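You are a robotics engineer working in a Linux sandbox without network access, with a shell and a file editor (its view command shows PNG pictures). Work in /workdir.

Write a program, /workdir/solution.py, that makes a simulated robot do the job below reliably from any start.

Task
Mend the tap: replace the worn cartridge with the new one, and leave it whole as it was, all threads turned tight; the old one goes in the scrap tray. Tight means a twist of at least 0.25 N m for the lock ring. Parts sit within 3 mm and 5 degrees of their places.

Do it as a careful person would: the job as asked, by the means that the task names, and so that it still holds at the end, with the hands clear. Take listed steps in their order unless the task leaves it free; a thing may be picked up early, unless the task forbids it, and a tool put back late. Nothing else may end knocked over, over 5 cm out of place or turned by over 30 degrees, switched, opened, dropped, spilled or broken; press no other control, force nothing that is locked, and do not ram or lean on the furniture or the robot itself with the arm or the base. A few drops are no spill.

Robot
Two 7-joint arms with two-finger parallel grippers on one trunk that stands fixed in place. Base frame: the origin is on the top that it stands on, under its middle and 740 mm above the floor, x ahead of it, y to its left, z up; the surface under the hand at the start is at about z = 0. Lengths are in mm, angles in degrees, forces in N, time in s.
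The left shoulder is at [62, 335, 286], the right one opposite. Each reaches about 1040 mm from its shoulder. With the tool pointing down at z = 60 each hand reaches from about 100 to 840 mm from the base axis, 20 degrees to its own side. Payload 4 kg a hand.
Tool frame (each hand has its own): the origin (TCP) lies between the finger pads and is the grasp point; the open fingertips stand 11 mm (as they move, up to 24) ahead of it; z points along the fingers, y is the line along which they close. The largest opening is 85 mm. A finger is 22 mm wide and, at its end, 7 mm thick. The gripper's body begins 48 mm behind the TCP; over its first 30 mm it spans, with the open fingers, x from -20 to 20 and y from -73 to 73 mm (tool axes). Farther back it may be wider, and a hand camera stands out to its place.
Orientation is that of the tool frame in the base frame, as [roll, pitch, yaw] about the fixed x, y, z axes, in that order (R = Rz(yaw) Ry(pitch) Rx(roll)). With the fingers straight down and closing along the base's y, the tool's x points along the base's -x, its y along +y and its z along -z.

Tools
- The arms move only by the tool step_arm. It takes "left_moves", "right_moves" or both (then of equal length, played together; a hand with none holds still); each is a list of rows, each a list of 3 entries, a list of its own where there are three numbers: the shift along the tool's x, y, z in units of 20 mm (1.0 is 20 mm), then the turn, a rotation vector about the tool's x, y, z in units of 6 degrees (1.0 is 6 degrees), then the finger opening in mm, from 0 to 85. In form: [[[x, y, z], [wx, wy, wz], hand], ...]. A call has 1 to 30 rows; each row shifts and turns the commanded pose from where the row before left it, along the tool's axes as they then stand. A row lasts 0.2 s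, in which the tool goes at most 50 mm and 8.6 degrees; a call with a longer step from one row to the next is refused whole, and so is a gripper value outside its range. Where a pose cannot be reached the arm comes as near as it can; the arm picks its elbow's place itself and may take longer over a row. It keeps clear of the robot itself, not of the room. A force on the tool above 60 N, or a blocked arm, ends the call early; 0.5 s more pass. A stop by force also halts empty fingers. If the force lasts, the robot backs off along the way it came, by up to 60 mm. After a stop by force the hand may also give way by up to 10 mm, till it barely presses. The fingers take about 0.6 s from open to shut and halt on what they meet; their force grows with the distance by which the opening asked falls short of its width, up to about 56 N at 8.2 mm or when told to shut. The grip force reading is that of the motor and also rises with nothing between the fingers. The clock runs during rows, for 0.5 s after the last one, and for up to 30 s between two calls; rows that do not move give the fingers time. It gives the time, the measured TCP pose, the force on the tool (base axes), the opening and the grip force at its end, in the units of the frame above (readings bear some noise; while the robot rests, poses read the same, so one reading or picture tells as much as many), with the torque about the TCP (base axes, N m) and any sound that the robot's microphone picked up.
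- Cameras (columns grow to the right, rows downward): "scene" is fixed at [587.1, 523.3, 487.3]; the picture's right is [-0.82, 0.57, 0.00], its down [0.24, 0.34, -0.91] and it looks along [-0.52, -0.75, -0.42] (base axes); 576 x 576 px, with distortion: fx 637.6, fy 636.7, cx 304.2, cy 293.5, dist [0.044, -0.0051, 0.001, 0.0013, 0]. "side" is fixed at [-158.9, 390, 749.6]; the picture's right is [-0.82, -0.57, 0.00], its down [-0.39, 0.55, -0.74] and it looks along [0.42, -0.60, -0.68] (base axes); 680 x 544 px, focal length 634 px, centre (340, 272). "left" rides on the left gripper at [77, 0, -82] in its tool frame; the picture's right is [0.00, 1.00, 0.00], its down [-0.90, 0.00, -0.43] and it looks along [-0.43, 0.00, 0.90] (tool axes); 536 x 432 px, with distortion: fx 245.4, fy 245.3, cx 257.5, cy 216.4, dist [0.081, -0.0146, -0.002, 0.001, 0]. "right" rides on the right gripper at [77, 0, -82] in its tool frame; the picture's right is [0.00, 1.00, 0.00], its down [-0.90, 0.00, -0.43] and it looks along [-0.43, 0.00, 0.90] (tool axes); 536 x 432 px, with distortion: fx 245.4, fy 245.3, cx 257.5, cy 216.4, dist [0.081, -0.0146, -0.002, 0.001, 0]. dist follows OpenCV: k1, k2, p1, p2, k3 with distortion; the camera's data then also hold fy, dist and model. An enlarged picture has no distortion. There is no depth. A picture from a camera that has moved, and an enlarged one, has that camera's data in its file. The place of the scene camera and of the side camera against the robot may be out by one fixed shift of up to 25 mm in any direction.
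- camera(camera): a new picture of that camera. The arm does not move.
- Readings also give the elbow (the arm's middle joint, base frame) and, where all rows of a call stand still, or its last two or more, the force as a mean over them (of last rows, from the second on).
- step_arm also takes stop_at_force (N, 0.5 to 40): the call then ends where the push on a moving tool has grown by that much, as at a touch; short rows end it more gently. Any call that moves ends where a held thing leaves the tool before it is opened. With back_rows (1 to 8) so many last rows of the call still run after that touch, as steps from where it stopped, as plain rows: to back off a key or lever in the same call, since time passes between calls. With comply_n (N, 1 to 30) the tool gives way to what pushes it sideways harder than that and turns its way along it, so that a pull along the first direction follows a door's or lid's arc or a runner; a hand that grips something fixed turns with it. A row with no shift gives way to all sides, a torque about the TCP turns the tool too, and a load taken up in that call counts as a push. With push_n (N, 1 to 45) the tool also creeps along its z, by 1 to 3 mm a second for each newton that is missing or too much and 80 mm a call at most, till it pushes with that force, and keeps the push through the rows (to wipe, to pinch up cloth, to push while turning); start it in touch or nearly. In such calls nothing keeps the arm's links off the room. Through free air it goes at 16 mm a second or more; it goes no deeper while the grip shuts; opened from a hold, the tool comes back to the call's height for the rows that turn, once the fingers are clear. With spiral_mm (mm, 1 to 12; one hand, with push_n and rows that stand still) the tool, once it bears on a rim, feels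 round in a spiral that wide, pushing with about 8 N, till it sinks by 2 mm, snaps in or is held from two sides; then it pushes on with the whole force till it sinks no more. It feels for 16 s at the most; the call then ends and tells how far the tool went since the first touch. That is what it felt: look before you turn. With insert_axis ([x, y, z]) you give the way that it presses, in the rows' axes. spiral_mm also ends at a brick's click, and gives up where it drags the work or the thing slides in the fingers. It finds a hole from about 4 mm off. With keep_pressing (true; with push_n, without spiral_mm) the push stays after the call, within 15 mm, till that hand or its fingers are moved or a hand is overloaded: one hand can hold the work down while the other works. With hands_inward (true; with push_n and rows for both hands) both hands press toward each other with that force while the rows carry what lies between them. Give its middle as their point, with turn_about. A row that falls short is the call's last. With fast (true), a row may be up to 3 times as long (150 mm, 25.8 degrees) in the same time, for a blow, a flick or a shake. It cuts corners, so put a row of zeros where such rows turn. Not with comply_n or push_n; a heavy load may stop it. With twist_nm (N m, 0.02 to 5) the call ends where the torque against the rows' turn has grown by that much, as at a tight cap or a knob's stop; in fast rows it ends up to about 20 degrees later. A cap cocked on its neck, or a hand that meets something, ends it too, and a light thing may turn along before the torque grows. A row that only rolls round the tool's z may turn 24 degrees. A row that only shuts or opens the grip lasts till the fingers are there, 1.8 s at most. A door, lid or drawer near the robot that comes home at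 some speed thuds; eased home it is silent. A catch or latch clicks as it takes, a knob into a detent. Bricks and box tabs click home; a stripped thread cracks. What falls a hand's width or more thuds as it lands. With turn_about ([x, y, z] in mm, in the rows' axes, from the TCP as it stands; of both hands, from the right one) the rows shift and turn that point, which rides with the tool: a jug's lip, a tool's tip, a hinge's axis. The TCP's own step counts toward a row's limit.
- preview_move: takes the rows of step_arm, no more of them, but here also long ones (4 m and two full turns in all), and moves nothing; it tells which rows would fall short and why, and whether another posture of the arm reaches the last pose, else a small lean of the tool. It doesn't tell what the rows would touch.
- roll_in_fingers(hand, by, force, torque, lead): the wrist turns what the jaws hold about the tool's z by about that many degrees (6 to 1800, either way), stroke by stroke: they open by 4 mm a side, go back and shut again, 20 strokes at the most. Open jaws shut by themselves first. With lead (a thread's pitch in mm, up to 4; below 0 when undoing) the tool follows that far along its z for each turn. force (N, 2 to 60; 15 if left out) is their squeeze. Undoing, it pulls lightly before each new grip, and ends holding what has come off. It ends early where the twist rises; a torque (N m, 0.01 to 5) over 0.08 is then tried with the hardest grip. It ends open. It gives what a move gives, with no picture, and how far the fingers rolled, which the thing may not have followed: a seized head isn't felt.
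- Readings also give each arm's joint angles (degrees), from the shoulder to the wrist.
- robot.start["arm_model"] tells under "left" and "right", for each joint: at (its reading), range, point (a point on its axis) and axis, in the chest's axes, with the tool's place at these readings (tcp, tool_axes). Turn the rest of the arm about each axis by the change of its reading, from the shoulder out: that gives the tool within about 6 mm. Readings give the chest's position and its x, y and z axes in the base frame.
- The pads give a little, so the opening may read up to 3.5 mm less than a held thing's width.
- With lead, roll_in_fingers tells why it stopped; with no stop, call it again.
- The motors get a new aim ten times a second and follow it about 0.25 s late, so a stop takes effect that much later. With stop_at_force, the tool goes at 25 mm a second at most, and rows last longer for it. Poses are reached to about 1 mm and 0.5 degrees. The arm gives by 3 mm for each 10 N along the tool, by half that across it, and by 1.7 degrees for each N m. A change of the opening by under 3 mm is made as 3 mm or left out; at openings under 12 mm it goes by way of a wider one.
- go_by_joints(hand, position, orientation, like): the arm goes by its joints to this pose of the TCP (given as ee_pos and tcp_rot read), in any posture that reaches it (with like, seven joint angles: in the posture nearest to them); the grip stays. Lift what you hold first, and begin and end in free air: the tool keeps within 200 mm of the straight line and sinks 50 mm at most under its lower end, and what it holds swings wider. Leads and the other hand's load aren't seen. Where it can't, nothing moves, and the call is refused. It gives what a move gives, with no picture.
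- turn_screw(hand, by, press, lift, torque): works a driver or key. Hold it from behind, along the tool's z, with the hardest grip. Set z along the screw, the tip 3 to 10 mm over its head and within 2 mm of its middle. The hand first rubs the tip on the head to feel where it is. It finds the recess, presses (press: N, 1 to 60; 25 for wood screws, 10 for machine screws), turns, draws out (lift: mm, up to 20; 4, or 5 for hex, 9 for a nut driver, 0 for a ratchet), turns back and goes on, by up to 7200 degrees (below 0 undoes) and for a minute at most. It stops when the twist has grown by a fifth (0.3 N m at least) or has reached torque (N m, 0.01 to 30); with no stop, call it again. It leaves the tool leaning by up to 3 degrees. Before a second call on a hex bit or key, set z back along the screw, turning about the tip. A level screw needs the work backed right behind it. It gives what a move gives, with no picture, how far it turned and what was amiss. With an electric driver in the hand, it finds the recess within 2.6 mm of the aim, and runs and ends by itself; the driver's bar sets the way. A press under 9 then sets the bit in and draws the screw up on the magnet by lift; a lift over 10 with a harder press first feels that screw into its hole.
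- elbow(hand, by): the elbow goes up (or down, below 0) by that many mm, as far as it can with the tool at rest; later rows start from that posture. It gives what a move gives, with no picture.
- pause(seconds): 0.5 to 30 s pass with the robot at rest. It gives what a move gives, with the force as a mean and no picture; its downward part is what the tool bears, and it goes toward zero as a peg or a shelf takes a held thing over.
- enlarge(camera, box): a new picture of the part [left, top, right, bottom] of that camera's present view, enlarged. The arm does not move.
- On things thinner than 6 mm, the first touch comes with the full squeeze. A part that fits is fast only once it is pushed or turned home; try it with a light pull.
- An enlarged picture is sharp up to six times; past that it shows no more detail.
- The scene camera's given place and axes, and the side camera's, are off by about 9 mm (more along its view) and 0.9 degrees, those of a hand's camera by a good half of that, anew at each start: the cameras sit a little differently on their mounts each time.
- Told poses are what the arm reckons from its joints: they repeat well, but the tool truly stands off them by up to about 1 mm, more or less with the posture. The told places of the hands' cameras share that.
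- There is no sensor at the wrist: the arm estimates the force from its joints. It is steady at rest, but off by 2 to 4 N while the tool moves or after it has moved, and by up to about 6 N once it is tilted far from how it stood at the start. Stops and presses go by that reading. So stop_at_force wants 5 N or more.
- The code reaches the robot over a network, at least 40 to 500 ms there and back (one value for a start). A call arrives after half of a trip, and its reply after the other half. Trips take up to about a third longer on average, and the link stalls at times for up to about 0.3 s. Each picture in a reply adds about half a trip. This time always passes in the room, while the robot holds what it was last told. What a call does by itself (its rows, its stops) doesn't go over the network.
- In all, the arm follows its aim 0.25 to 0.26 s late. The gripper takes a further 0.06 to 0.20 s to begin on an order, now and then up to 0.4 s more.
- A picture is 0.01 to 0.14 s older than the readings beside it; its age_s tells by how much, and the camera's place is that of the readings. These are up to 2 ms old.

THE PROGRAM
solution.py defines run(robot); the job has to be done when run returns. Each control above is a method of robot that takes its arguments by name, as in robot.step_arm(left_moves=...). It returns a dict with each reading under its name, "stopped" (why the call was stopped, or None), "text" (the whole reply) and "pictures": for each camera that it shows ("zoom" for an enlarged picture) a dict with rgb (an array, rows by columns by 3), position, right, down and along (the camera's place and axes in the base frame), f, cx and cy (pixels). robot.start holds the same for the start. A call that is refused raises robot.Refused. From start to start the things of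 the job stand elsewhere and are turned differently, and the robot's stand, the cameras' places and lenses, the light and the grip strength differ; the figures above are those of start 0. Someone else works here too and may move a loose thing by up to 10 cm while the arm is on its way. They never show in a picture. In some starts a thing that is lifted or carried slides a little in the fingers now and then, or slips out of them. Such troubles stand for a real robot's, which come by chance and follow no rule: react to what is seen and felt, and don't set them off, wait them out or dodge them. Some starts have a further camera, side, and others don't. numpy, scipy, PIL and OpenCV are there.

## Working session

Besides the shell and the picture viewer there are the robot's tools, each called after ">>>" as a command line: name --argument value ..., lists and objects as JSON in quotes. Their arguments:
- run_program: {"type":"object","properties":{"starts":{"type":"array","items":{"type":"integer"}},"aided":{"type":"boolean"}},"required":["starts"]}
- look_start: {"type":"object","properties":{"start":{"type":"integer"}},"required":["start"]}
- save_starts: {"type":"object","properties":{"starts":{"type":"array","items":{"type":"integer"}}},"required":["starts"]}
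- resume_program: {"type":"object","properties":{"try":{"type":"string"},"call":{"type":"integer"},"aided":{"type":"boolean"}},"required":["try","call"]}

Start 0 reads:
time_s: 0.0
left_ee_pos: [455.9, 59.4, 362.8]
left_tcp_rot: [-179.9, 0.0, 179.9]
left_wrist_force: [-0.1, 0.0, 0.0]
left_torque: [0.0, -0.01, 0.01]
left_opening: 85.2
left_finger_force: 0.0
left_joint angles: [20.3, 24.9, -23.7, 66.5, 9.7, 90.4, 138.1]
left_elbow: [226.0, 274.8, 668.9]
right_ee_pos: [343.1, -305.9, 387.2]
right_tcp_rot: [-179.9, 0.0, -180.0]
right_wrist_force: [0.0, 0.0, 0.0]
right_torque: [0.0, -0.01, 0.0]
right_opening: 85.2
right_finger_force: 0.1
right_joint angles: [95.1, -21.9, 63.2, 97.1, 19.5, 93.0, 147.3]
right_elbow: [81.9, -480.0, 677.9]
chest position: [-0.0, -0.1, 285.9]
chest axes: [[1.0, -0.0002, 0.0], [0.0002, 1.0, 0.0], [0.0, 0.0, 1.0]]
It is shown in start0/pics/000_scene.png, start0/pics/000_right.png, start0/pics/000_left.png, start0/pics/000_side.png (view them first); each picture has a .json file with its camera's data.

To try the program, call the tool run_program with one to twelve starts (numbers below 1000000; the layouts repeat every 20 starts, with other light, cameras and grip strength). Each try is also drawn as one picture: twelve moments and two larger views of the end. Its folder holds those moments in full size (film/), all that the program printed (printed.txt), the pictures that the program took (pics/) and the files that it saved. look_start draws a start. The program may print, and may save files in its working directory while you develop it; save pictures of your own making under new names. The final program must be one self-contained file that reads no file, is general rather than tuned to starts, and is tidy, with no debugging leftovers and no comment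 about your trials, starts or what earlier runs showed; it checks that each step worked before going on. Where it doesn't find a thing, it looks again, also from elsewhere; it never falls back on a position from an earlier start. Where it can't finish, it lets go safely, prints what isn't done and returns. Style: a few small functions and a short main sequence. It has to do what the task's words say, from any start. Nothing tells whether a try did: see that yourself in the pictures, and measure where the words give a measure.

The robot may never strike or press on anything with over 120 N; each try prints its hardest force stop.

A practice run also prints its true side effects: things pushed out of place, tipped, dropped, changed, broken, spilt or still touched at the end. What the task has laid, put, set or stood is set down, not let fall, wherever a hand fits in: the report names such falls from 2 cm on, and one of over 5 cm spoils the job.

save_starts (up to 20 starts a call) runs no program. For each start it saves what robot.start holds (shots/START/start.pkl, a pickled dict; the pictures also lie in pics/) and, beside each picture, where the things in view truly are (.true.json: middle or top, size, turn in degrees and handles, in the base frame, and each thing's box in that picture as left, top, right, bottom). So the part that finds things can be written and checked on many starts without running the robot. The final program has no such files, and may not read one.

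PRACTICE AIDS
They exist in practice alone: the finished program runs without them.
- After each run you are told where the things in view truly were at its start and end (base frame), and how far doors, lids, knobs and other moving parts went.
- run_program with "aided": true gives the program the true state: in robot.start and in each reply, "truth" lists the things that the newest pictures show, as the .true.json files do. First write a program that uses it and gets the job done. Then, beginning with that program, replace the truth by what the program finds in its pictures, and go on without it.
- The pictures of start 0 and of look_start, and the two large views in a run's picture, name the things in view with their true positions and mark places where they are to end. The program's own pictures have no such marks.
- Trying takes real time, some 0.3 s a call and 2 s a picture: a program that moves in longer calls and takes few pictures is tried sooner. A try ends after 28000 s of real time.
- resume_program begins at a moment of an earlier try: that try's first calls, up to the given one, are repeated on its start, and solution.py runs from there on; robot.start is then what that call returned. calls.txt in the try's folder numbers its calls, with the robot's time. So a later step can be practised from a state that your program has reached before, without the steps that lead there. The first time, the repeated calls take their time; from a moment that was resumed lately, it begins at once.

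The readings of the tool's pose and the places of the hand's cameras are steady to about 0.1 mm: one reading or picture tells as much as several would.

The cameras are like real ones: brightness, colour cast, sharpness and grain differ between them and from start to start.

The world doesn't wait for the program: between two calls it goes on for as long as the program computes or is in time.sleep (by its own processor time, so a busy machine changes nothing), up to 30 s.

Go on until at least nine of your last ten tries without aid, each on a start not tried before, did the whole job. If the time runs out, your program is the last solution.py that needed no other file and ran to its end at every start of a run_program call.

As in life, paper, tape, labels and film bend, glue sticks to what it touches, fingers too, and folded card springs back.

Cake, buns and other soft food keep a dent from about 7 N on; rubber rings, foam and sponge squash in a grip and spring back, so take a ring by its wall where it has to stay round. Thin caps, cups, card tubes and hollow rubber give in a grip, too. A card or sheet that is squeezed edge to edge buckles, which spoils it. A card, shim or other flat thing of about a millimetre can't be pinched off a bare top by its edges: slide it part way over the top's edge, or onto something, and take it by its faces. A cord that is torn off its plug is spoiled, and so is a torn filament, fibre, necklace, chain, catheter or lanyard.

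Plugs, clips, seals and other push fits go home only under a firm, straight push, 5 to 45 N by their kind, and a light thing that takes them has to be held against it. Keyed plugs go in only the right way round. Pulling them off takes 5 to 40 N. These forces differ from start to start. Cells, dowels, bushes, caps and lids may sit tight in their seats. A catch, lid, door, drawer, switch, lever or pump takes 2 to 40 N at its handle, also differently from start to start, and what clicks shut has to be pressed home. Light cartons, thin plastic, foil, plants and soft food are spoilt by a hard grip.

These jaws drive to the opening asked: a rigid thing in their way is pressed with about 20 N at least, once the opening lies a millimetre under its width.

```bash
cd /workdir; ls -laR . | head -50; for f in start0/pics/*.json; do echo $f; cat $f; echo; done; nproc; python3 -V
```

```text
.:
total 16
drwxr-xr-x  4 agent agent 4096 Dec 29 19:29 .
drwxr-xr-x 22 root  root  4096 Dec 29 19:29 ..
drwxr-xr-x  2 agent agent 4096 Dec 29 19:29 pics
drwxr-xr-x  3 agent agent 4096 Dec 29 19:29 start0

./pics:
total 8
drwxr-xr-x 2 agent agent 4096 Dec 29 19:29 .
drwxr-xr-x 4 agent agent 4096 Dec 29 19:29 ..

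./start0:
total 12
drwxr-xr-x 3 agent agent 4096 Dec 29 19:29 .
drwxr-xr-x 4 agent agent 4096 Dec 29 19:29 ..
drwxr-xr-x 2 agent agent 4096 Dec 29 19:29 pics

./start0/pics:
total 1628
drwxr-xr-x 2 agent agent   4096 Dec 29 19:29 .
drwxr-xr-x 3 agent agent   4096 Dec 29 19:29 ..
-rw-r--r-- 1 agent agent    265 Jan  1  1970 000_left.json
-rw-r--r-- 1 agent agent 278613 Jan  1  1970 000_left.png
-rw-r--r-- 1 agent agent    270 Jan  1  1970 000_right.json
-rw-r--r-- 1 agent agent 346969 Jan  1  1970 000_right.png
-rw-r--r-- 1 agent agent    270 Jan  1  1970 000_scene.json
-rw-r--r-- 1 agent agent 395994 Jan  1  1970 000_scene.png
-rw-r--r-- 1 agent agent    197 Jan  1  1970 000_side.json
-rw-r--r-- 1 agent agent 611679 Jan  1  1970 000_side.png
start0/pics/000_left.json
{"position": [378.6, 59.6, 443.7], "right": [0.0017, 1.0, -0.0], "down": [0.9019, -0.0015, 0.4319], "along": [0.4319, -0.0008, -0.9019], "f": 245.4, "cx": 257.5, "cy": 216.4, "fy": 245.3, "dist": [0.081, -0.0146, -0.002, 0.001, 0], "model": "radial", "age_s": 0.04}
start0/pics/000_right.json
{"position": [266.8, -306.1, 469.8], "right": [0.0009, 1.0, -0.0004], "down": [0.9023, -0.0007, 0.4311], "along": [0.4311, -0.0007, -0.9023], "f": 245.4, "cx": 257.5, "cy": 216.4, "fy": 245.3, "dist": [0.081, -0.0146, -0.002, 0.001, 0], "model": "radial", "age_s": 0.04}
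start0/pics/000_scene.json
{"position": [587.1, 523.3, 487.3], "right": [-0.8234, 0.5675, 0.0], "down": [0.2362, 0.3427, -0.9093], "along": [-0.516, -0.7487, -0.4162], "f": 637.6, "cx": 304.2, "cy": 293.5, "fy": 636.7, "dist": [0.044, -0.0051, 0.001, 0.0013, 0], "model": "radial", "age_s": 0.044}
start0/pics/000_side.json
{"position": [-158.9, 390.0, 749.6], "right": [-0.8199, -0.5725, 0.0], "down": [-0.3874, 0.5548, -0.7363], "along": [0.4215, -0.6036, -0.6767], "f": 633.9, "cx": 340.0, "cy": 272.0, "age_s": 0.034}
2
Python 3.13.15
```

View /workdir/start0/pics/000_scene.png

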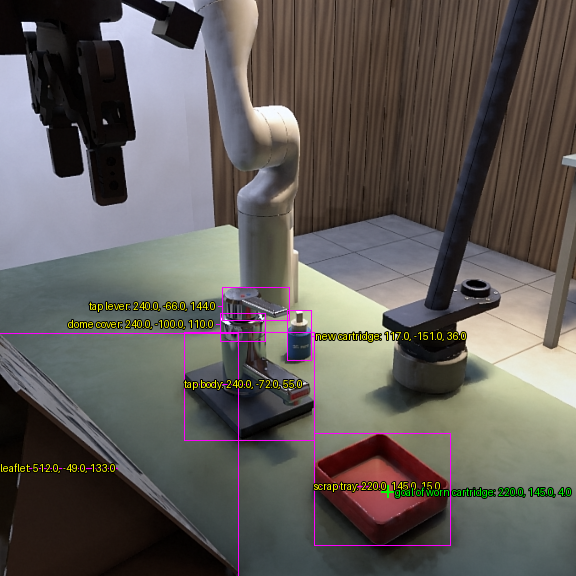

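View /workdir/start0/pics/000_right.png

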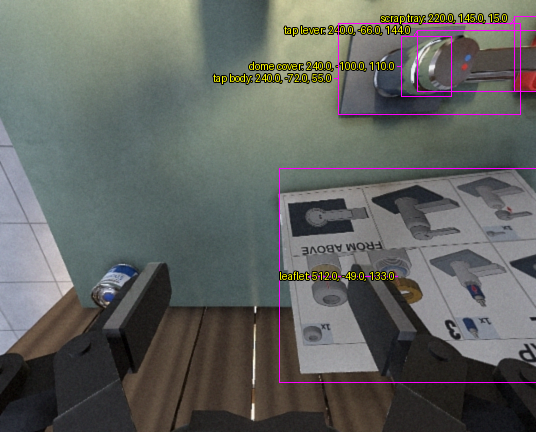

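View /workdir/start0/pics/000_left.png

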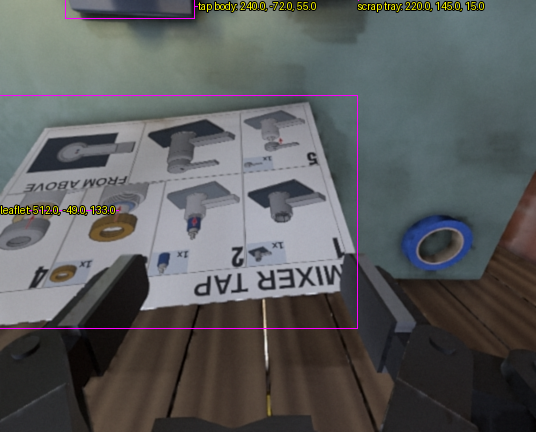

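View /workdir/start0/pics/000_side.png

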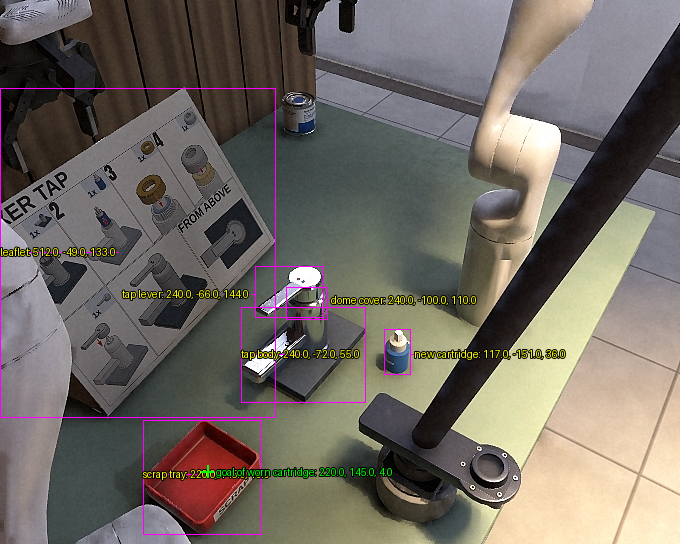

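>>> save_starts --starts '[0,1,2,3,4,5,6,7,8,9,10,11,12,13,14,15,16,17,18,19]'

```text
shots/0: start.pkl, pics/000_scene.true.json, pics/000_right.true.json, pics/000_left.true.json, pics/000_side.true.json
shots/1: start.pkl, pics/000_scene.true.json, pics/000_right.true.json, pics/000_left.true.json, pics/000_side.true.json
shots/2: start.pkl, pics/000_scene.true.json, pics/000_right.true.json, pics/000_left.true.json, pics/000_side.true.json
shots/3: start.pkl, pics/000_scene.true.json, pics/000_right.true.json, pics/000_left.true.json, pics/000_side.true.json
shots/4: start.pkl, pics/000_scene.true.json, pics/000_right.true.json, pics/000_left.true.json, pics/000_side.true.json
shots/5: start.pkl, pics/000_scene.true.json, pics/000_right.true.json, pics/000_left.true.json, pics/000_side.true.json
shots/6: start.pkl, pics/000_scene.true.json, pics/000_right.true.json, pics/000_left.true.json, pics/000_side.true.json
shots/7: start.pkl, pics/000_scene.true.json, pics/000_right.true.json, pics/000_left.true.json, pics/000_side.true.json
shots/8: start.pkl, pics/000_scene.true.json, pics/000_right.true.json, pics/000_left.true.json, pics/000_side.true.json
shots/9: start.pkl, pics/000_scene.true.json, pics/000_right.true.json, pics/000_left.true.json, pics/000_side.true.json
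shots/10: start.pkl, pics/000_scene.true.json, pics/000_right.true.json, pics/000_left.true.json, pics/000_side.true.json
shots/11: start.pkl, pics/000_scene.true.json, pics/000_right.true.json, pics/000_left.true.json, pics/000_side.true.json
shots/12: start.pkl, pics/000_scene.true.json, pics/000_right.true.json, pics/000_left.true.json, pics/000_side.true.json
shots/13: start.pkl, pics/000_scene.true.json, pics/000_right.true.json, pics/000_left.true.json, pics/000_side.true.json
shots/14: start.pkl, pics/000_scene.true.json, pics/000_right.true.json, pics/000_left.true.json, pics/000_side.true.json
shots/15: start.pkl, pics/000_scene.true.json, pics/000_right.true.json, pics/000_left.true.json, pics/000_side.true.json
shots/16: start.pkl, pics/000_scene.true.json, pics/000_right.true.json, pics/000_left.true.json, pics/000_side.true.json
shots/17: start.pkl, pics/000_scene.true.json, pics/000_right.true.json, pics/000_left.true.json, pics/000_side.true.json
shots/18: start.pkl, pics/000_scene.true.json, pics/000_right.true.json, pics/000_left.true.json, pics/000_side.true.json
shots/19: start.pkl, pics/000_scene.true.json, pics/000_right.true.json, pics/000_left.true.json, pics/000_side.true.json
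```

```bash
cd /workdir; ls shots/0/pics; for f in shots/0/pics/*.true.json; do echo $f; cat $f; echo; done; python3 -c "
import pickle
s=pickle.load(open('shots/0/start.pkl','rb'))
for k,v in s.items():
    if k=='pictures':
        for c,p in v.items(): print(c,{a:(b if a!='rgb' else b.shape) for a,b in p.items()})
    else: print(k,repr(v))
"; pip list 2>/dev/null
```

```text
000_left.json
000_left.png
000_left.true.json
000_right.json
000_right.png
000_right.true.json
000_scene.json
000_scene.png
000_scene.true.json
000_side.json
000_side.png
000_side.true.json
shots/0/pics/000_left.true.json
{"time_s": 0.0, "things": [{"name": "new cartridge", "centre": [117.0, -151.0, 36.0], "size": [35.0, 38.0, 71.0], "yaw": 156.0, "tilt": 0, "foot_top_z": [0.0, 71.0]}, {"name": "dome cover", "centre": [240.0, -100.0, 110.0], "size": [56.0, 56.0, 24.0], "yaw": -90.0, "tilt": 0, "foot_top_z": [98.0, 122.0]}, {"name": "tap lever", "centre": [240.0, -66.0, 144.0], "size": [115.0, 48.0, 37.0], "yaw": -90.0, "tilt": 0, "foot_top_z": [125.0, 162.0]}, {"name": "faucet scrap", "top": [220.0, 145.0, 4.0], "size": [104.0, 94.0], "yaw": -90.0}, {"name": "leaflet", "centre": [512.0, -49.0, 133.0], "size": [420.0, 193.0, 265.0], "yaw": -84.0, "tilt": 0, "foot_top_z": [0.0, 265.0], "box": [-24, 95, 357, 328]}, {"name": "tap body", "centre": [240.0, -72.0, 55.0], "size": [200.0, 108.0, 110.0], "yaw": -90.0, "tilt": 0, "foot_top_z": [0.0, 110.0], "box": [65, -12, 194, 18]}, {"name": "scrap tray", "centre": [220.0, 145.0, 15.0], "size": [110.0, 100.0, 30.0], "yaw": -90.0, "tilt": 0, "foot_top_z": [0.0, 30.0], "box": [278, -8, 354, -5]}]}
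shots/0/pics/000_right.true.json
{"time_s": 0.0, "things": [{"name": "new cartridge", "centre": [117.0, -151.0, 36.0], "size": [35.0, 38.0, 71.0], "yaw": 156.0, "tilt": 0, "foot_top_z": [0.0, 71.0]}, {"name": "dome cover", "centre": [240.0, -100.0, 110.0], "size": [56.0, 56.0, 24.0], "yaw": -90.0, "tilt": 0, "foot_top_z": [98.0, 122.0], "box": [401, 36, 451, 96]}, {"name": "tap lever", "centre": [240.0, -66.0, 144.0], "size": [115.0, 48.0, 37.0], "yaw": -90.0, "tilt": 0, "foot_top_z": [125.0, 162.0], "box": [417, 30, 544, 91]}, {"name": "faucet scrap", "top": [220.0, 145.0, 4.0], "size": [104.0, 94.0], "yaw": -90.0}, {"name": "leaflet", "centre": [512.0, -49.0, 133.0], "size": [420.0, 193.0, 265.0], "yaw": -84.0, "tilt": 0, "foot_top_z": [0.0, 265.0], "box": [279, 168, 542, 382]}, {"name": "tap body", "centre": [240.0, -72.0, 55.0], "size": [200.0, 108.0, 110.0], "yaw": -90.0, "tilt": 0, "foot_top_z": [0.0, 110.0], "box": [338, 23, 520, 114]}, {"name": "scrap tray", "centre": [220.0, 145.0, 15.0], "size": [110.0, 100.0, 30.0], "yaw": -90.0, "tilt": 0, "foot_top_z": [0.0, 30.0], "box": [514, 16, 544, 91]}]}
shots/0/pics/000_scene.true.json
{"time_s": 0.0, "things": [{"name": "new cartridge", "centre": [117.0, -151.0, 36.0], "size": [35.0, 38.0, 71.0], "yaw": 156.0, "tilt": 0, "foot_top_z": [0.0, 71.0], "box": [287, 310, 311, 360]}, {"name": "dome cover", "centre": [240.0, -100.0, 110.0], "size": [56.0, 56.0, 24.0], "yaw": -90.0, "tilt": 0, "foot_top_z": [98.0, 122.0], "box": [220, 313, 265, 341]}, {"name": "tap lever", "centre": [240.0, -66.0, 144.0], "size": [115.0, 48.0, 37.0], "yaw": -90.0, "tilt": 0, "foot_top_z": [125.0, 162.0], "box": [222, 287, 289, 320]}, {"name": "faucet scrap", "top": [220.0, 145.0, 4.0], "size": [104.0, 94.0], "yaw": -90.0}, {"name": "leaflet",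 "centre": [512.0, -49.0, 133.0], "size": [420.0, 193.0, 265.0], "yaw": -84.0, "tilt": 0, "foot_top_z": [0.0, 265.0], "box": [-4, 333, 238, 602]}, {"name": "tap body", "centre": [240.0, -72.0, 55.0], "size": [200.0, 108.0, 110.0], "yaw": -90.0, "tilt": 0, "foot_top_z": [0.0, 110.0], "box": [184, 332, 314, 440]}, {"name": "scrap tray", "centre": [220.0, 145.0, 15.0], "size": [110.0, 100.0, 30.0], "yaw": -90.0, "tilt": 0, "foot_top_z": [0.0, 30.0], "box": [314, 433, 450, 545]}]}
shots/0/pics/000_side.true.json
{"time_s": 0.0, "things": [{"name": "new cartridge", "centre": [117.0, -151.0, 36.0], "size": [35.0, 38.0, 71.0], "yaw": 156.0, "tilt": 0, "foot_top_z": [0.0, 71.0], "box": [384, 329, 410, 374]}, {"name": "dome cover", "centre": [240.0, -100.0, 110.0], "size": [56.0, 56.0, 24.0], "yaw": -90.0, "tilt": 0, "foot_top_z": [98.0, 122.0], "box": [286, 287, 327, 319]}, {"name": "tap lever", "centre": [240.0, -66.0, 144.0], "size": [115.0, 48.0, 37.0], "yaw": -90.0, "tilt": 0, "foot_top_z": [125.0, 162.0], "box": [255, 266, 323, 317]}, {"name": "faucet scrap", "top": [220.0, 145.0, 4.0], "size": [104.0, 94.0], "yaw": -90.0}, {"name": "leaflet", "centre": [512.0, -49.0, 133.0], "size": [420.0, 193.0, 265.0], "yaw": -84.0, "tilt": 0, "foot_top_z": [0.0, 265.0], "box": [0, 88, 275, 417]}, {"name": "tap body", "centre": [240.0, -72.0, 55.0], "size": [200.0, 108.0, 110.0], "yaw": -90.0, "tilt": 0, "foot_top_z": [0.0, 110.0], "box": [241, 307, 365, 402]}, {"name": "scrap tray", "centre": [220.0, 145.0, 15.0], "size": [110.0, 100.0, 30.0], "yaw": -90.0, "tilt": 0, "foot_top_z": [0.0, 30.0], "box": [143, 420, 261, 534]}]}
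stopped None
text 'time_s: 0.0\nleft_ee_pos: [455.9, 59.4, 362.8]\nleft_tcp_rot: [-179.9, 0.0, 179.9]\nleft_wrist_force: [-0.1, 0.0, 0.0]\nleft_torque: [0.0, -0.01, 0.01]\nleft_opening: 85.2\nleft_finger_force: 0.0\nleft_joint angles: [20.3, 24.9, -23.7, 66.5, 9.7, 90.4, 138.1]\nleft_elbow: [226.0, 274.8, 668.9]\nright_ee_pos: [343.1, -305.9, 387.2]\nright_tcp_rot: [-179.9, 0.0, -180.0]\nright_wrist_force: [0.0, 0.0, 0.0]\nright_torque: [0.0, -0.01, 0.0]\nright_opening: 85.2\nright_finger_force: 0.1\nright_joint angles: [95.1, -21.9, 63.2, 97.1, 19.5, 93.0, 147.3]\nright_elbow: [81.9, -480.0, 677.9]\nchest position: [-0.0, -0.1, 285.9]\nchest axes: [[1.0, -0.0002, 0.0], [0.0002, 1.0, 0.0], [0.0, 0.0, 1.0]]'
time_s 0.0
left_ee_pos [455.9, 59.4, 362.8]
left_tcp_rot [-179.9, 0.0, 179.9]
left_wrist_force [-0.1, 0.0, 0.0]
left_torque [0.0, -0.01, 0.01]
left_opening 85.2
left_finger_force 0.0
left_joint angles [20.3, 24.9, -23.7, 66.5, 9.7, 90.4, 138.1]
left_elbow [226.0, 274.8, 668.9]
right_ee_pos [343.1, -305.9, 387.2]
right_tcp_rot [-179.9, 0.0, -180.0]
right_wrist_force [0.0, 0.0, 0.0]
right_torque [0.0, -0.01, 0.0]
right_opening 85.2
right_finger_force 0.1
right_joint angles [95.1, -21.9, 63.2, 97.1, 19.5, 93.0, 147.3]
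right_elbow [81.9, -480.0, 677.9]
chest position [-0.0, -0.1, 285.9]
chest axes [[1.0, -0.0002, 0.0], [0.0002, 1.0, 0.0], [0.0, 0.0, 1.0]]
scene {'position': array([587.1, 523.3, 487.3]), 'right': array([-0.8234,  0.5675,  0.    ]), 'down': array([ 0.2362,  0.3427, -0.9093]), 'along': array([-0.516 , -0.7487, -0.4162]), 'f': 637.6, 'cx': 304.2, 'cy': 293.5, 'fy': 636.7, 'dist': array([ 0.044 , -0.0051,  0.001 ,  0.0013,  0.    ]), 'model': 'radial', 'age_s': 0.044, 'rgb': (576, 576, 3)}
right {'position': array([ 266.8, -306.1,  469.8]), 'right': array([ 9.e-04,  1.e+00, -4.e-04]), 'down': array([ 9.023e-01, -7.000e-04,  4.311e-01]), 'along': array([ 4.311e-01, -7.000e-04, -9.023e-01]), 'f': 245.4, 'cx': 257.5, 'cy': 216.4, 'fy': 245.3, 'dist': array([ 0.081 , -0.0146, -0.002 ,  0.001 ,  0.    ]), 'model': 'radial', 'age_s': 0.04, 'rgb': (432, 536, 3)}
left {'position': array([378.6,  59.6, 443.7]), 'right': array([ 0.0017,  1.    , -0.    ]), 'down': array([ 0.9019, -0.0015,  0.4319]), 'along': array([ 4.319e-01, -8.000e-04, -9.019e-01]), 'f': 245.4, 'cx': 257.5, 'cy': 216.4, 'fy': 245.3, 'dist': array([ 0.081 , -0.0146, -0.002 ,  0.001 ,  0.    ]), 'model': 'radial', 'age_s': 0.04, 'rgb': (432, 536, 3)}
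side {'position': array([-158.9,  390. ,  749.6]), 'right': array([-0.8199, -0.5725,  0.    ]), 'down': array([-0.3874,  0.5548, -0.7363]), 'along': array([ 0.4215, -0.6036, -0.6767]), 'f': 633.9, 'cx': 340.0, 'cy': 272.0, 'age_s': 0.034, 'rgb': (544, 680, 3)}
arm_model {'left': {'at': [20.29, 24.91, -23.74, 66.47, 9.73, 90.41, 138.12], 'range': [[-175.0, 175.0], [-126.0, 126.0], [-175.0, 175.0], [2.0, 145.0], [-175.0, 175.0], [-117.0, 117.0], [-175.0, 175.0]], 'point': [[60.0, 330.0, -128.3], [61.9, 335.0, 0.0], [147.2, 310.3, 190.8], [226.1, 274.9, 382.7], [376.9, 130.9, 385.6], [455.6, 60.0, 386.5], [455.6, 59.6, 219.0]], 'axis': [[0.0, 0.0, -1.0], [0.3467, 0.938, 0.0], [0.3951, -0.1461, 0.9069], [0.6598, 0.732, -0.1696], [0.7437, -0.6684, 0.0085], [0.6684, 0.7438, -0.0005], [0.0006, -0.0012, -1.0]], 'slides': [False, False, False, False, False, False, False], 'tcp': [455.7, 59.5, 77.0], 'tool_axes': [[-1.0, 0.0012, -0.0006], [0.0012, 1.0, -0.0012], [0.0006, -0.0012, -1.0]]}, 'right': {'at': [95.14, -21.9, 63.17, 97.12, 19.53, 93.02, 147.29], 'range': [[-175.0, 175.0], [-126.0, 126.0], [-175.0, 175.0], [2.0, 145.0], [-175.0, 175.0], [-117.0, 117.0], [-175.0, 175.0]], 'point': [[60.0, -330.0, -128.3], [65.4, -329.5, 0.0], [78.7, -407.1, 195.2], [82.4, -480.3, 392.6], [254.3, -362.8, 405.5], [343.2, -305.6, 411.0], [343.1, -305.6, 243.6]], 'axis': [[0.0, 0.0, 1.0], [-0.996, -0.0896, 0.0], [-0.0334, 0.3715, -0.9278], [-0.5238, 0.7841, 0.3328], [-0.8405, -0.5393, -0.052], [-0.54, 0.8416, -0.0011], [-0.0001, 0.0013, 1.0]], 'slides': [False, False, False, False, False, False, False], 'tcp': [343.1, -305.8, 101.5], 'tool_axes': [[-1.0, 0.0004, -0.0001], [0.0004, 1.0, -0.0013], [0.0001, -0.0013, -1.0]]}}
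```

```bash
cd /workdir; python3 -c "
import json,pickle,numpy as np
for i in range(20):
    s=pickle.load(open(f'shots/{i}/start.pkl','rb'))
    t=json.load(open(f'shots/{i}/pics/000_scene.true.json'))
    print(i, list(s['pictures']), s['left_ee_pos'], s['right_ee_pos'], s['chest position'], s['pictures']['scene']['position'])
    for x in t['things']:
        print('    ',x['name'],x.get('centre',x.get('top')),x['size'],x['yaw'],x.get('foot_top_z'), 'box' in x)
"; python3 -c "
import cv2,scipy,numpy;print(cv2.__version__,scipy.__version__,numpy.__version__)
import importlib
for m in ['torch','sklearn','skimage','matplotlib','numba','mujoco']:
    print(m, importlib.util.find_spec(m) is not None)
"; free -g; which gcc g++
```

```text
0 ['scene', 'right', 'left', 'side'] [455.9, 59.4, 362.8] [343.1, -305.9, 387.2] [-0.0, -0.1, 285.9] [587.1 523.3 487.3]
     new cartridge [117.0, -151.0, 36.0] [35.0, 38.0, 71.0] 156.0 [0.0, 71.0] True
     dome cover [240.0, -100.0, 110.0] [56.0, 56.0, 24.0] -90.0 [98.0, 122.0] True
     tap lever [240.0, -66.0, 144.0] [115.0, 48.0, 37.0] -90.0 [125.0, 162.0] True
     faucet scrap [220.0, 145.0, 4.0] [104.0, 94.0] -90.0 None False
     leaflet [512.0, -49.0, 133.0] [420.0, 193.0, 265.0] -84.0 [0.0, 265.0] True
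     tap body [240.0, -72.0, 55.0] [200.0, 108.0, 110.0] -90.0 [0.0, 110.0] True
     scrap tray [220.0, 145.0, 15.0] [110.0, 100.0, 30.0] -90.0 [0.0, 30.0] True
1 ['scene', 'right', 'left', 'side'] [466.8, 418.6, 370.5] [458.0, -40.8, 360.4] [0.1, 0.0, 285.7] [-699.2 -611.2  444.7]
     new cartridge [140.0, -98.0, 36.0] [35.0, 38.0, 71.0] 88.0 [0.0, 71.0] True
     dome cover [290.0, 50.0, 110.0] [56.0, 56.0, 24.0] -90.0 [98.0, 122.0] True
     tap lever [290.0, 84.0, 144.0] [115.0, 48.0, 37.0] -90.0 [125.0, 162.0] True
     faucet scrap [270.0, 295.0, 4.0] [104.0, 94.0] -90.0 None False
     leaflet [513.0, 62.0, 133.0] [420.0, 193.0, 265.0] -93.0 [0.0, 265.0] True
     tap body [290.0, 78.0, 55.0] [200.0, 108.0, 110.0] -90.0 [0.0, 110.0] True
     scrap tray [270.0, 295.0, 15.0] [110.0, 100.0, 30.0] -90.0 [0.0, 30.0] True
2 ['scene', 'right', 'left', 'side'] [536.8, 86.3, 341.4] [458.0, -291.4, 331.1] [-0.1, 0.0, 285.8] [  -46.7 -1552.5   660.3]
     new cartridge [7.0, -183.0, 36.0] [35.0, 38.0, 71.0] -43.0 [0.0, 71.0] True
     dome cover [190.0, -50.0, 110.0] [56.0, 56.0, 24.0] -90.0 [98.0, 122.0] True
     tap lever [190.0, -16.0, 144.0] [115.0, 48.0, 37.0] -90.0 [125.0, 162.0] True
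     faucet scrap [170.0, 195.0, 4.0] [104.0, 94.0] -90.0 None False
     leaflet [487.0, -97.0, 133.0] [420.0, 193.0, 265.0] -78.0 [0.0, 265.0] True
     small enamel tin [600.0, -570.0, 36.0] [74.0, 74.0, 72.0] -77.0 [0.0, 72.0] False
3 ['scene', 'right', 'left', 'side'] [438.6, 447.8, 368.1] [456.7, -53.0, 365.3] [0.1, 0.2, 285.7] [-433.4 -235.2  448.7]
     new cartridge [172.0, 71.0, 36.0] [35.0, 38.0, 71.0] 109.0 [0.0, 71.0] True
     dome cover [290.0, 50.0, 110.0] [56.0, 56.0, 24.0] -90.0 [98.0, 122.0] True
     tap lever [290.0, 84.0, 144.0] [115.0, 48.0, 37.0] -90.0 [125.0, 162.0] True
     faucet scrap [270.0, 295.0, 4.0] [104.0, 94.0] -90.0 None False
     leaflet [522.0, 46.0, 133.0] [420.0, 193.0, 265.0] -106.0 [0.0, 265.0] True
     tap body [290.0, 78.0, 55.0] [200.0, 108.0, 110.0] -90.0 [0.0, 110.0] True
     scrap tray [270.0, 295.0, 15.0] [110.0, 100.0, 30.0] -90.0 [0.0, 30.0] True
4 ['scene', 'right', 'left', 'side'] [442.2, 125.8, 341.2] [419.4, -188.4, 329.8] [0.1, -0.2, 285.8] [ 751.2 -933.7  513.9]
     new cartridge [386.0, -212.0, 36.0] [35.0, 38.0, 71.0] 88.0 [0.0, 71.0] True
     dome cover [290.0, -50.0, 110.0] [56.0, 56.0, 24.0] -90.0 [98.0, 122.0] True
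     tap lever [290.0, -16.0, 144.0] [115.0, 48.0, 37.0] -90.0 [125.0, 162.0] True
     faucet scrap [270.0, 195.0, 4.0] [104.0, 94.0] -90.0 None False
     leaflet [571.0, -15.0, 133.0] [420.0, 193.0, 265.0] -102.0 [0.0, 265.0] True
     tap body [290.0, -22.0, 55.0] [200.0, 108.0, 110.0] -90.0 [0.0, 110.0] True
     scrap tray [270.0, 195.0, 15.0] [110.0, 100.0, 30.0] -90.0 [0.0, 30.0] True
5 ['scene', 'right', 'left', 'side'] [454.6, -70.1, 411.6] [376.8, -495.4, 309.5] [0.2, -0.1, 285.8] [ -447.1 -1478.1   721.4]
     new cartridge [250.0, -394.0, 36.0] [35.0, 38.0, 71.0] -110.0 [0.0, 71.0] True
     dome cover [240.0, -150.0, 110.0] [56.0, 56.0, 24.0] -90.0 [98.0, 122.0] True
     tap lever [240.0, -116.0, 144.0] [115.0, 48.0, 37.0] -90.0 [125.0, 162.0] True
     faucet scrap [220.0, 95.0, 4.0] [104.0, 94.0] -90.0 None False
     leaflet [521.0, -97.0, 133.0] [420.0, 193.0, 265.0] -96.0 [0.0, 265.0] True
     small enamel tin [650.0, -670.0, 36.0] [74.0, 74.0, 72.0] -77.0 [0.0, 72.0] False
     tap body [240.0, -122.0, 55.0] [200.0, 108.0, 110.0] -90.0 [0.0, 110.0] True
6 ['scene', 'right', 'left', 'side'] [418.1, 190.3, 342.2] [422.2, -181.7, 345.6] [0.2, 0.0, 285.9] [ 572.9 -602.3  463.8]
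     new cartridge [278.0, -189.0, 36.0] [35.0, 38.0, 71.0] 61.0 [0.0, 71.0] True
     dome cover [290.0, 0.0, 110.0] [56.0, 56.0, 24.0] -90.0 [98.0, 122.0] True
     tap lever [290.0, 34.0, 144.0] [115.0, 48.0, 37.0] -90.0 [125.0, 162.0] True
     faucet scrap [270.0, 245.0, 4.0] [104.0, 94.0] -90.0 None False
     leaflet [550.0, -25.0, 133.0] [420.0, 193.0, 265.0] -86.0 [0.0, 265.0] True
     scrap tray [270.0, 245.0, 15.0] [110.0, 100.0, 30.0] -90.0 [0.0, 30.0] True
     tap body [290.0, 28.0, 55.0] [200.0, 108.0, 110.0] -90.0 [0.0, 110.0] True
7 ['scene', 'right', 'left', 'side'] [459.7, 2.0, 383.2] [439.2, -447.7, 365.1] [0.1, -0.1, 286.1] [ 213.4 -931.3  470.9]
     new cartridge [165.0, -271.0, 36.0] [35.0, 38.0, 71.0] -163.0 [0.0, 71.0] True
     dome cover [290.0, -150.0, 110.0] [56.0, 56.0, 24.0] -90.0 [98.0, 122.0] True
     tap lever [290.0, -116.0, 144.0] [115.0, 48.0, 37.0] -90.0 [125.0, 162.0] True
     faucet scrap [270.0, 95.0, 4.0] [104.0, 94.0] -90.0 None False
     leaflet [561.0, -145.0, 133.0] [420.0, 193.0, 265.0] -81.0 [0.0, 265.0] True
     tap body [290.0, -122.0, 55.0] [200.0, 108.0, 110.0] -90.0 [0.0, 110.0] True
     scrap tray [270.0, 95.0, 15.0] [110.0, 100.0, 30.0] -90.0 [0.0, 30.0] True
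8 ['scene', 'right', 'left', 'side'] [459.1, -30.2, 371.1] [348.8, -521.8, 374.9] [0.2, 0.2, 285.7] [460.2 511.7 536.5]
     new cartridge [256.0, -310.0, 36.0] [35.0, 38.0, 71.0] -26.0 [0.0, 71.0] True
     dome cover [240.0, -150.0, 110.0] [56.0, 56.0, 24.0] -90.0 [98.0, 122.0] True
     tap lever [240.0, -116.0, 144.0] [115.0, 48.0, 37.0] -90.0 [125.0, 162.0] True
     faucet scrap [220.0, 95.0, 4.0] [104.0, 94.0] -90.0 None False
     leaflet [451.0, -51.0, 133.0] [420.0, 193.0, 265.0] -90.0 [0.0, 265.0] True
     tap body [240.0, -122.0, 55.0] [200.0, 108.0, 110.0] -90.0 [0.0, 110.0] True
9 ['scene', 'right', 'left', 'side'] [452.1, 83.2, 306.3] [413.6, -200.4, 367.6] [-0.1, 0.0, 285.9] [   27.1 -1022.8   638.8]
     new cartridge [209.0, -233.0, 36.0] [35.0, 38.0, 71.0] 121.0 [0.0, 71.0] True
     dome cover [290.0, -50.0, 110.0] [56.0, 56.0, 24.0] -90.0 [98.0, 122.0] True
     tap lever [290.0, -16.0, 144.0] [115.0, 48.0, 37.0] -90.0 [125.0, 162.0] True
     faucet scrap [270.0, 195.0, 4.0] [104.0, 94.0] -90.0 None False
     leaflet [531.0, 50.0, 133.0] [420.0, 193.0, 265.0] -93.0 [0.0, 265.0] True
     tap body [290.0, -22.0, 55.0] [200.0, 108.0, 110.0] -90.0 [0.0, 110.0] True
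     scrap tray [270.0, 195.0, 15.0] [110.0, 100.0, 30.0] -90.0 [0.0, 30.0] True
10 ['scene', 'right', 'left', 'side'] [540.1, 55.3, 349.8] [337.7, -311.6, 360.3] [-0.0, -0.1, 285.9] [-337.2  522.8  413.2]
     new cartridge [78.0, -175.0, 36.0] [35.0, 38.0, 71.0] 115.0 [0.0, 71.0] True
     dome cover [240.0, -100.0, 110.0] [56.0, 56.0, 24.0] -90.0 [98.0, 122.0] True
     tap lever [240.0, -66.0, 144.0] [115.0, 48.0, 37.0] -90.0 [125.0, 162.0] True
     faucet scrap [220.0, 145.0, 4.0] [104.0, 94.0] -90.0 None False
     leaflet [508.0, -186.0, 133.0] [420.0, 193.0, 265.0] -93.0 [0.0, 265.0] True
     tap body [240.0, -72.0, 55.0] [200.0, 108.0, 110.0] -90.0 [0.0, 110.0] True
11 ['scene', 'right', 'left', 'side'] [415.3, 197.0, 358.9] [357.2, -117.7, 385.1] [0.2, -0.0, 286.0] [ 109.3 -739.9  430.2]
     new cartridge [258.0, -208.0, 36.0] [35.0, 38.0, 71.0] 86.0 [0.0, 71.0] True
     dome cover [240.0, 0.0, 110.0] [56.0, 56.0, 24.0] -90.0 [98.0, 122.0] True
     tap lever [240.0, 34.0, 144.0] [115.0, 48.0, 37.0] -90.0 [125.0, 162.0] True
     faucet scrap [220.0, 245.0, 4.0] [104.0, 94.0] -90.0 None False
     leaflet [508.0, -85.0, 133.0] [420.0, 193.0, 265.0] -85.0 [0.0, 265.0] True
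     tap body [240.0, 28.0, 55.0] [200.0, 108.0, 110.0] -90.0 [0.0, 110.0] True
     scrap tray [220.0, 245.0, 15.0] [110.0, 100.0, 30.0] -90.0 [0.0, 30.0] True
12 ['scene', 'right', 'left', 'side'] [541.8, 41.8, 311.1] [493.8, -442.8, 342.6] [-0.0, -0.2, 285.9] [ 582.4 -864.7  452.5]
     new cartridge [75.0, -94.0, 36.0] [35.0, 38.0, 71.0] 113.0 [0.0, 71.0] True
     dome cover [190.0, -100.0, 110.0] [56.0, 56.0, 24.0] -90.0 [98.0, 122.0] True
     tap lever [190.0, -66.0, 144.0] [115.0, 48.0, 37.0] -90.0 [125.0, 162.0] True
     faucet scrap [170.0, 145.0, 4.0] [104.0, 94.0] -90.0 None False
     leaflet [439.0, -207.0, 133.0] [420.0, 193.0, 265.0] -77.0 [0.0, 265.0] True
     small enamel tin [600.0, -620.0, 36.0] [74.0, 74.0, 72.0] -77.0 [0.0, 72.0] False
13 ['scene', 'right', 'left', 'side'] [444.3, 313.7, 327.9] [365.1, -87.9, 362.5] [0.2, -0.1, 285.8] [-354.9 -352.4  494.1]
     new cartridge [175.0, -78.0, 36.0] [35.0, 38.0, 71.0] 125.0 [0.0, 71.0] True
     dome cover [290.0, 50.0, 110.0] [56.0, 56.0, 24.0] -90.0 [98.0, 122.0] True
     tap lever [290.0, 84.0, 144.0] [115.0, 48.0, 37.0] -90.0 [125.0, 162.0] True
     faucet scrap [270.0, 295.0, 4.0] [104.0, 94.0] -90.0 None False
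     leaflet [562.0, 160.0, 133.0] [420.0, 193.0, 265.0] -105.0 [0.0, 265.0] True
     scrap tray [270.0, 295.0, 15.0] [110.0, 100.0, 30.0] -90.0 [0.0, 30.0] True
     tap body [290.0, 78.0, 55.0] [200.0, 108.0, 110.0] -90.0 [0.0, 110.0] True
14 ['scene', 'right', 'left', 'side'] [426.6, 171.3, 311.9] [445.4, -112.8, 314.1] [-0.0, 0.1, 285.8] [  25.1 -959.9  531.8]
     new cartridge [433.0, -124.0, 36.0] [35.0, 38.0, 71.0] -37.0 [0.0, 71.0] True
     dome cover [290.0, 0.0, 110.0] [56.0, 56.0, 24.0] -90.0 [98.0, 122.0] True
     tap lever [290.0, 34.0, 144.0] [115.0, 48.0, 37.0] -90.0 [125.0, 162.0] True
     faucet scrap [270.0, 245.0, 4.0] [104.0, 94.0] -90.0 None False
     leaflet [637.0, 92.0, 133.0] [420.0, 193.0, 265.0] -82.0 [0.0, 265.0] True
     tap body [290.0, 28.0, 55.0] [200.0, 108.0, 110.0] -90.0 [0.0, 110.0] True
     scrap tray [270.0, 245.0, 15.0] [110.0, 100.0, 30.0] -90.0 [0.0, 30.0] True
15 ['scene', 'right', 'left', 'side'] [445.6, 311.6, 332.1] [456.7, -55.2, 362.5] [-0.0, 0.0, 285.8] [-271.9 -418.7  494.9]
     new cartridge [273.0, -88.0, 36.0] [35.0, 38.0, 71.0] -11.0 [0.0, 71.0] True
     dome cover [240.0, 50.0, 110.0] [56.0, 56.0, 24.0] -90.0 [98.0, 122.0] True
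     tap lever [240.0, 84.0, 144.0] [115.0, 48.0, 37.0] -90.0 [125.0, 162.0] True
     faucet scrap [220.0, 295.0, 4.0] [104.0, 94.0] -90.0 None False
     leaflet [418.0, -26.0, 133.0] [420.0, 193.0, 265.0] -91.0 [0.0, 265.0] True
     scrap tray [220.0, 295.0, 15.0] [110.0, 100.0, 30.0] -90.0 [0.0, 30.0] True
     tap body [240.0, 78.0, 55.0] [200.0, 108.0, 110.0] -90.0 [0.0, 110.0] True
16 ['scene', 'right', 'left', 'side'] [434.4, 151.2, 311.1] [421.9, -180.0, 367.8] [0.2, 0.0, 285.8] [-402.6 -500.4  472.5]
     new cartridge [123.0, -245.0, 36.0] [35.0, 38.0, 71.0] -121.0 [0.0, 71.0] True
     dome cover [240.0, 0.0, 110.0] [56.0, 56.0, 24.0] -90.0 [98.0, 122.0] True
     tap lever [240.0, 34.0, 144.0] [115.0, 48.0, 37.0] -90.0 [125.0, 162.0] True
     faucet scrap [220.0, 245.0, 4.0] [104.0, 94.0] -90.0 None False
     leaflet [521.0, 75.0, 133.0] [420.0, 193.0, 265.0] -93.0 [0.0, 265.0] True
     tap body [240.0, 28.0, 55.0] [200.0, 108.0, 110.0] -90.0 [0.0, 110.0] True
     scrap tray [220.0, 245.0, 15.0] [110.0, 100.0, 30.0] -90.0 [0.0, 30.0] True
17 ['scene', 'right', 'left', 'side'] [449.9, 93.1, 315.0] [333.1, -175.5, 397.5] [0.0, 0.0, 285.8] [  -93.2 -1040.    439.8]
     new cartridge [231.0, -235.0, 36.0] [35.0, 38.0, 71.0] 20.0 [0.0, 71.0] True
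     dome cover [290.0, -50.0, 110.0] [56.0, 56.0, 24.0] -90.0 [98.0, 122.0] True
     tap lever [290.0, -16.0, 144.0] [115.0, 48.0, 37.0] -90.0 [125.0, 162.0] True
     faucet scrap [270.0, 195.0, 4.0] [104.0, 94.0] -90.0 None False
     leaflet [566.0, -26.0, 133.0] [420.0, 193.0, 265.0] -89.0 [0.0, 265.0] True
     tap body [290.0, -22.0, 55.0] [200.0, 108.0, 110.0] -90.0 [0.0, 110.0] True
     scrap tray [270.0, 195.0, 15.0] [110.0, 100.0, 30.0] -90.0 [0.0, 30.0] True
18 ['scene', 'right', 'left', 'side'] [458.4, 34.1, 405.9] [451.0, -302.7, 336.9] [-0.0, -0.0, 285.7] [  647.9 -1050.2   537.3]
     new cartridge [234.0, -319.0, 36.0] [35.0, 38.0, 71.0] 14.0 [0.0, 71.0] True
     dome cover [190.0, -50.0, 110.0] [56.0, 56.0, 24.0] -90.0 [98.0, 122.0] True
     tap lever [190.0, -16.0, 144.0] [115.0, 48.0, 37.0] -90.0 [125.0, 162.0] True
     faucet scrap [170.0, 195.0, 4.0] [104.0, 94.0] -90.0 None False
     leaflet [480.0, -25.0, 133.0] [420.0, 193.0, 265.0] -83.0 [0.0, 265.0] True
     small enamel tin [600.0, -570.0, 36.0] [74.0, 74.0, 72.0] -77.0 [0.0, 72.0] False
19 ['scene', 'right', 'left', 'side'] [540.4, -61.2, 281.8] [446.8, -515.9, 334.2] [0.1, 0.1, 285.9] [-407.1  372.4  455.4]
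     new cartridge [83.0, -154.0, 36.0] [35.0, 38.0, 71.0] 92.0 [0.0, 71.0] True
     dome cover [190.0, -150.0, 110.0] [56.0, 56.0, 24.0] -90.0 [98.0, 122.0] True
     tap lever [190.0, -116.0, 144.0] [115.0, 48.0, 37.0] -90.0 [125.0, 162.0] True
     faucet scrap [170.0, 95.0, 4.0] [104.0, 94.0] -90.0 None False
     leaflet [419.0, -16.0, 133.0] [420.0, 193.0, 265.0] -84.0 [0.0, 265.0] True
     small enamel tin [600.0, -670.0, 36.0] [74.0, 74.0, 72.0] -77.0 [0.0, 72.0] False
     tap body [190.0, -122.0, 55.0] [200.0, 108.0, 110.0] -90.0 [0.0, 110.0] True
4.12.0 1.16.1 2.3.5
torch False
sklearn False
skimage False
matplotlib False
numba False
mujoco True
               total        used        free      shared  buff/cache   available
Mem:               3           0           3           0           0           3
Swap:              0           0           0which: no gcc in (/usr/local/sbin:/usr/local/bin:/usr/sbin:/usr/bin:/sbin:/bin)
which: no g++ in (/usr/local/sbin:/usr/local/bin:/usr/sbin:/usr/bin:/sbin:/bin)
```

```bash
cd /workdir; mkdir -p v; python3 -c "
import cv2,numpy as np,os
for cam,sz in (('scene',400),):
  for k in range(2):
    ims=[cv2.resize(cv2.imread(f'shots/{i}/pics/000_{cam}.png'),(sz,sz),interpolation=cv2.INTER_AREA) for i in range(10*k,10*k+10)]
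    for j,im in enumerate(ims): cv2.putText(im,str(10*k+j),(5,25),0,0.9,(0,255,255),2)
    cv2.imwrite(f'v/{cam}{k}.png',np.vstack([np.hstack(ims[:5]),np.hstack(ims[5:])]))
"
```

```text
(no output)
```

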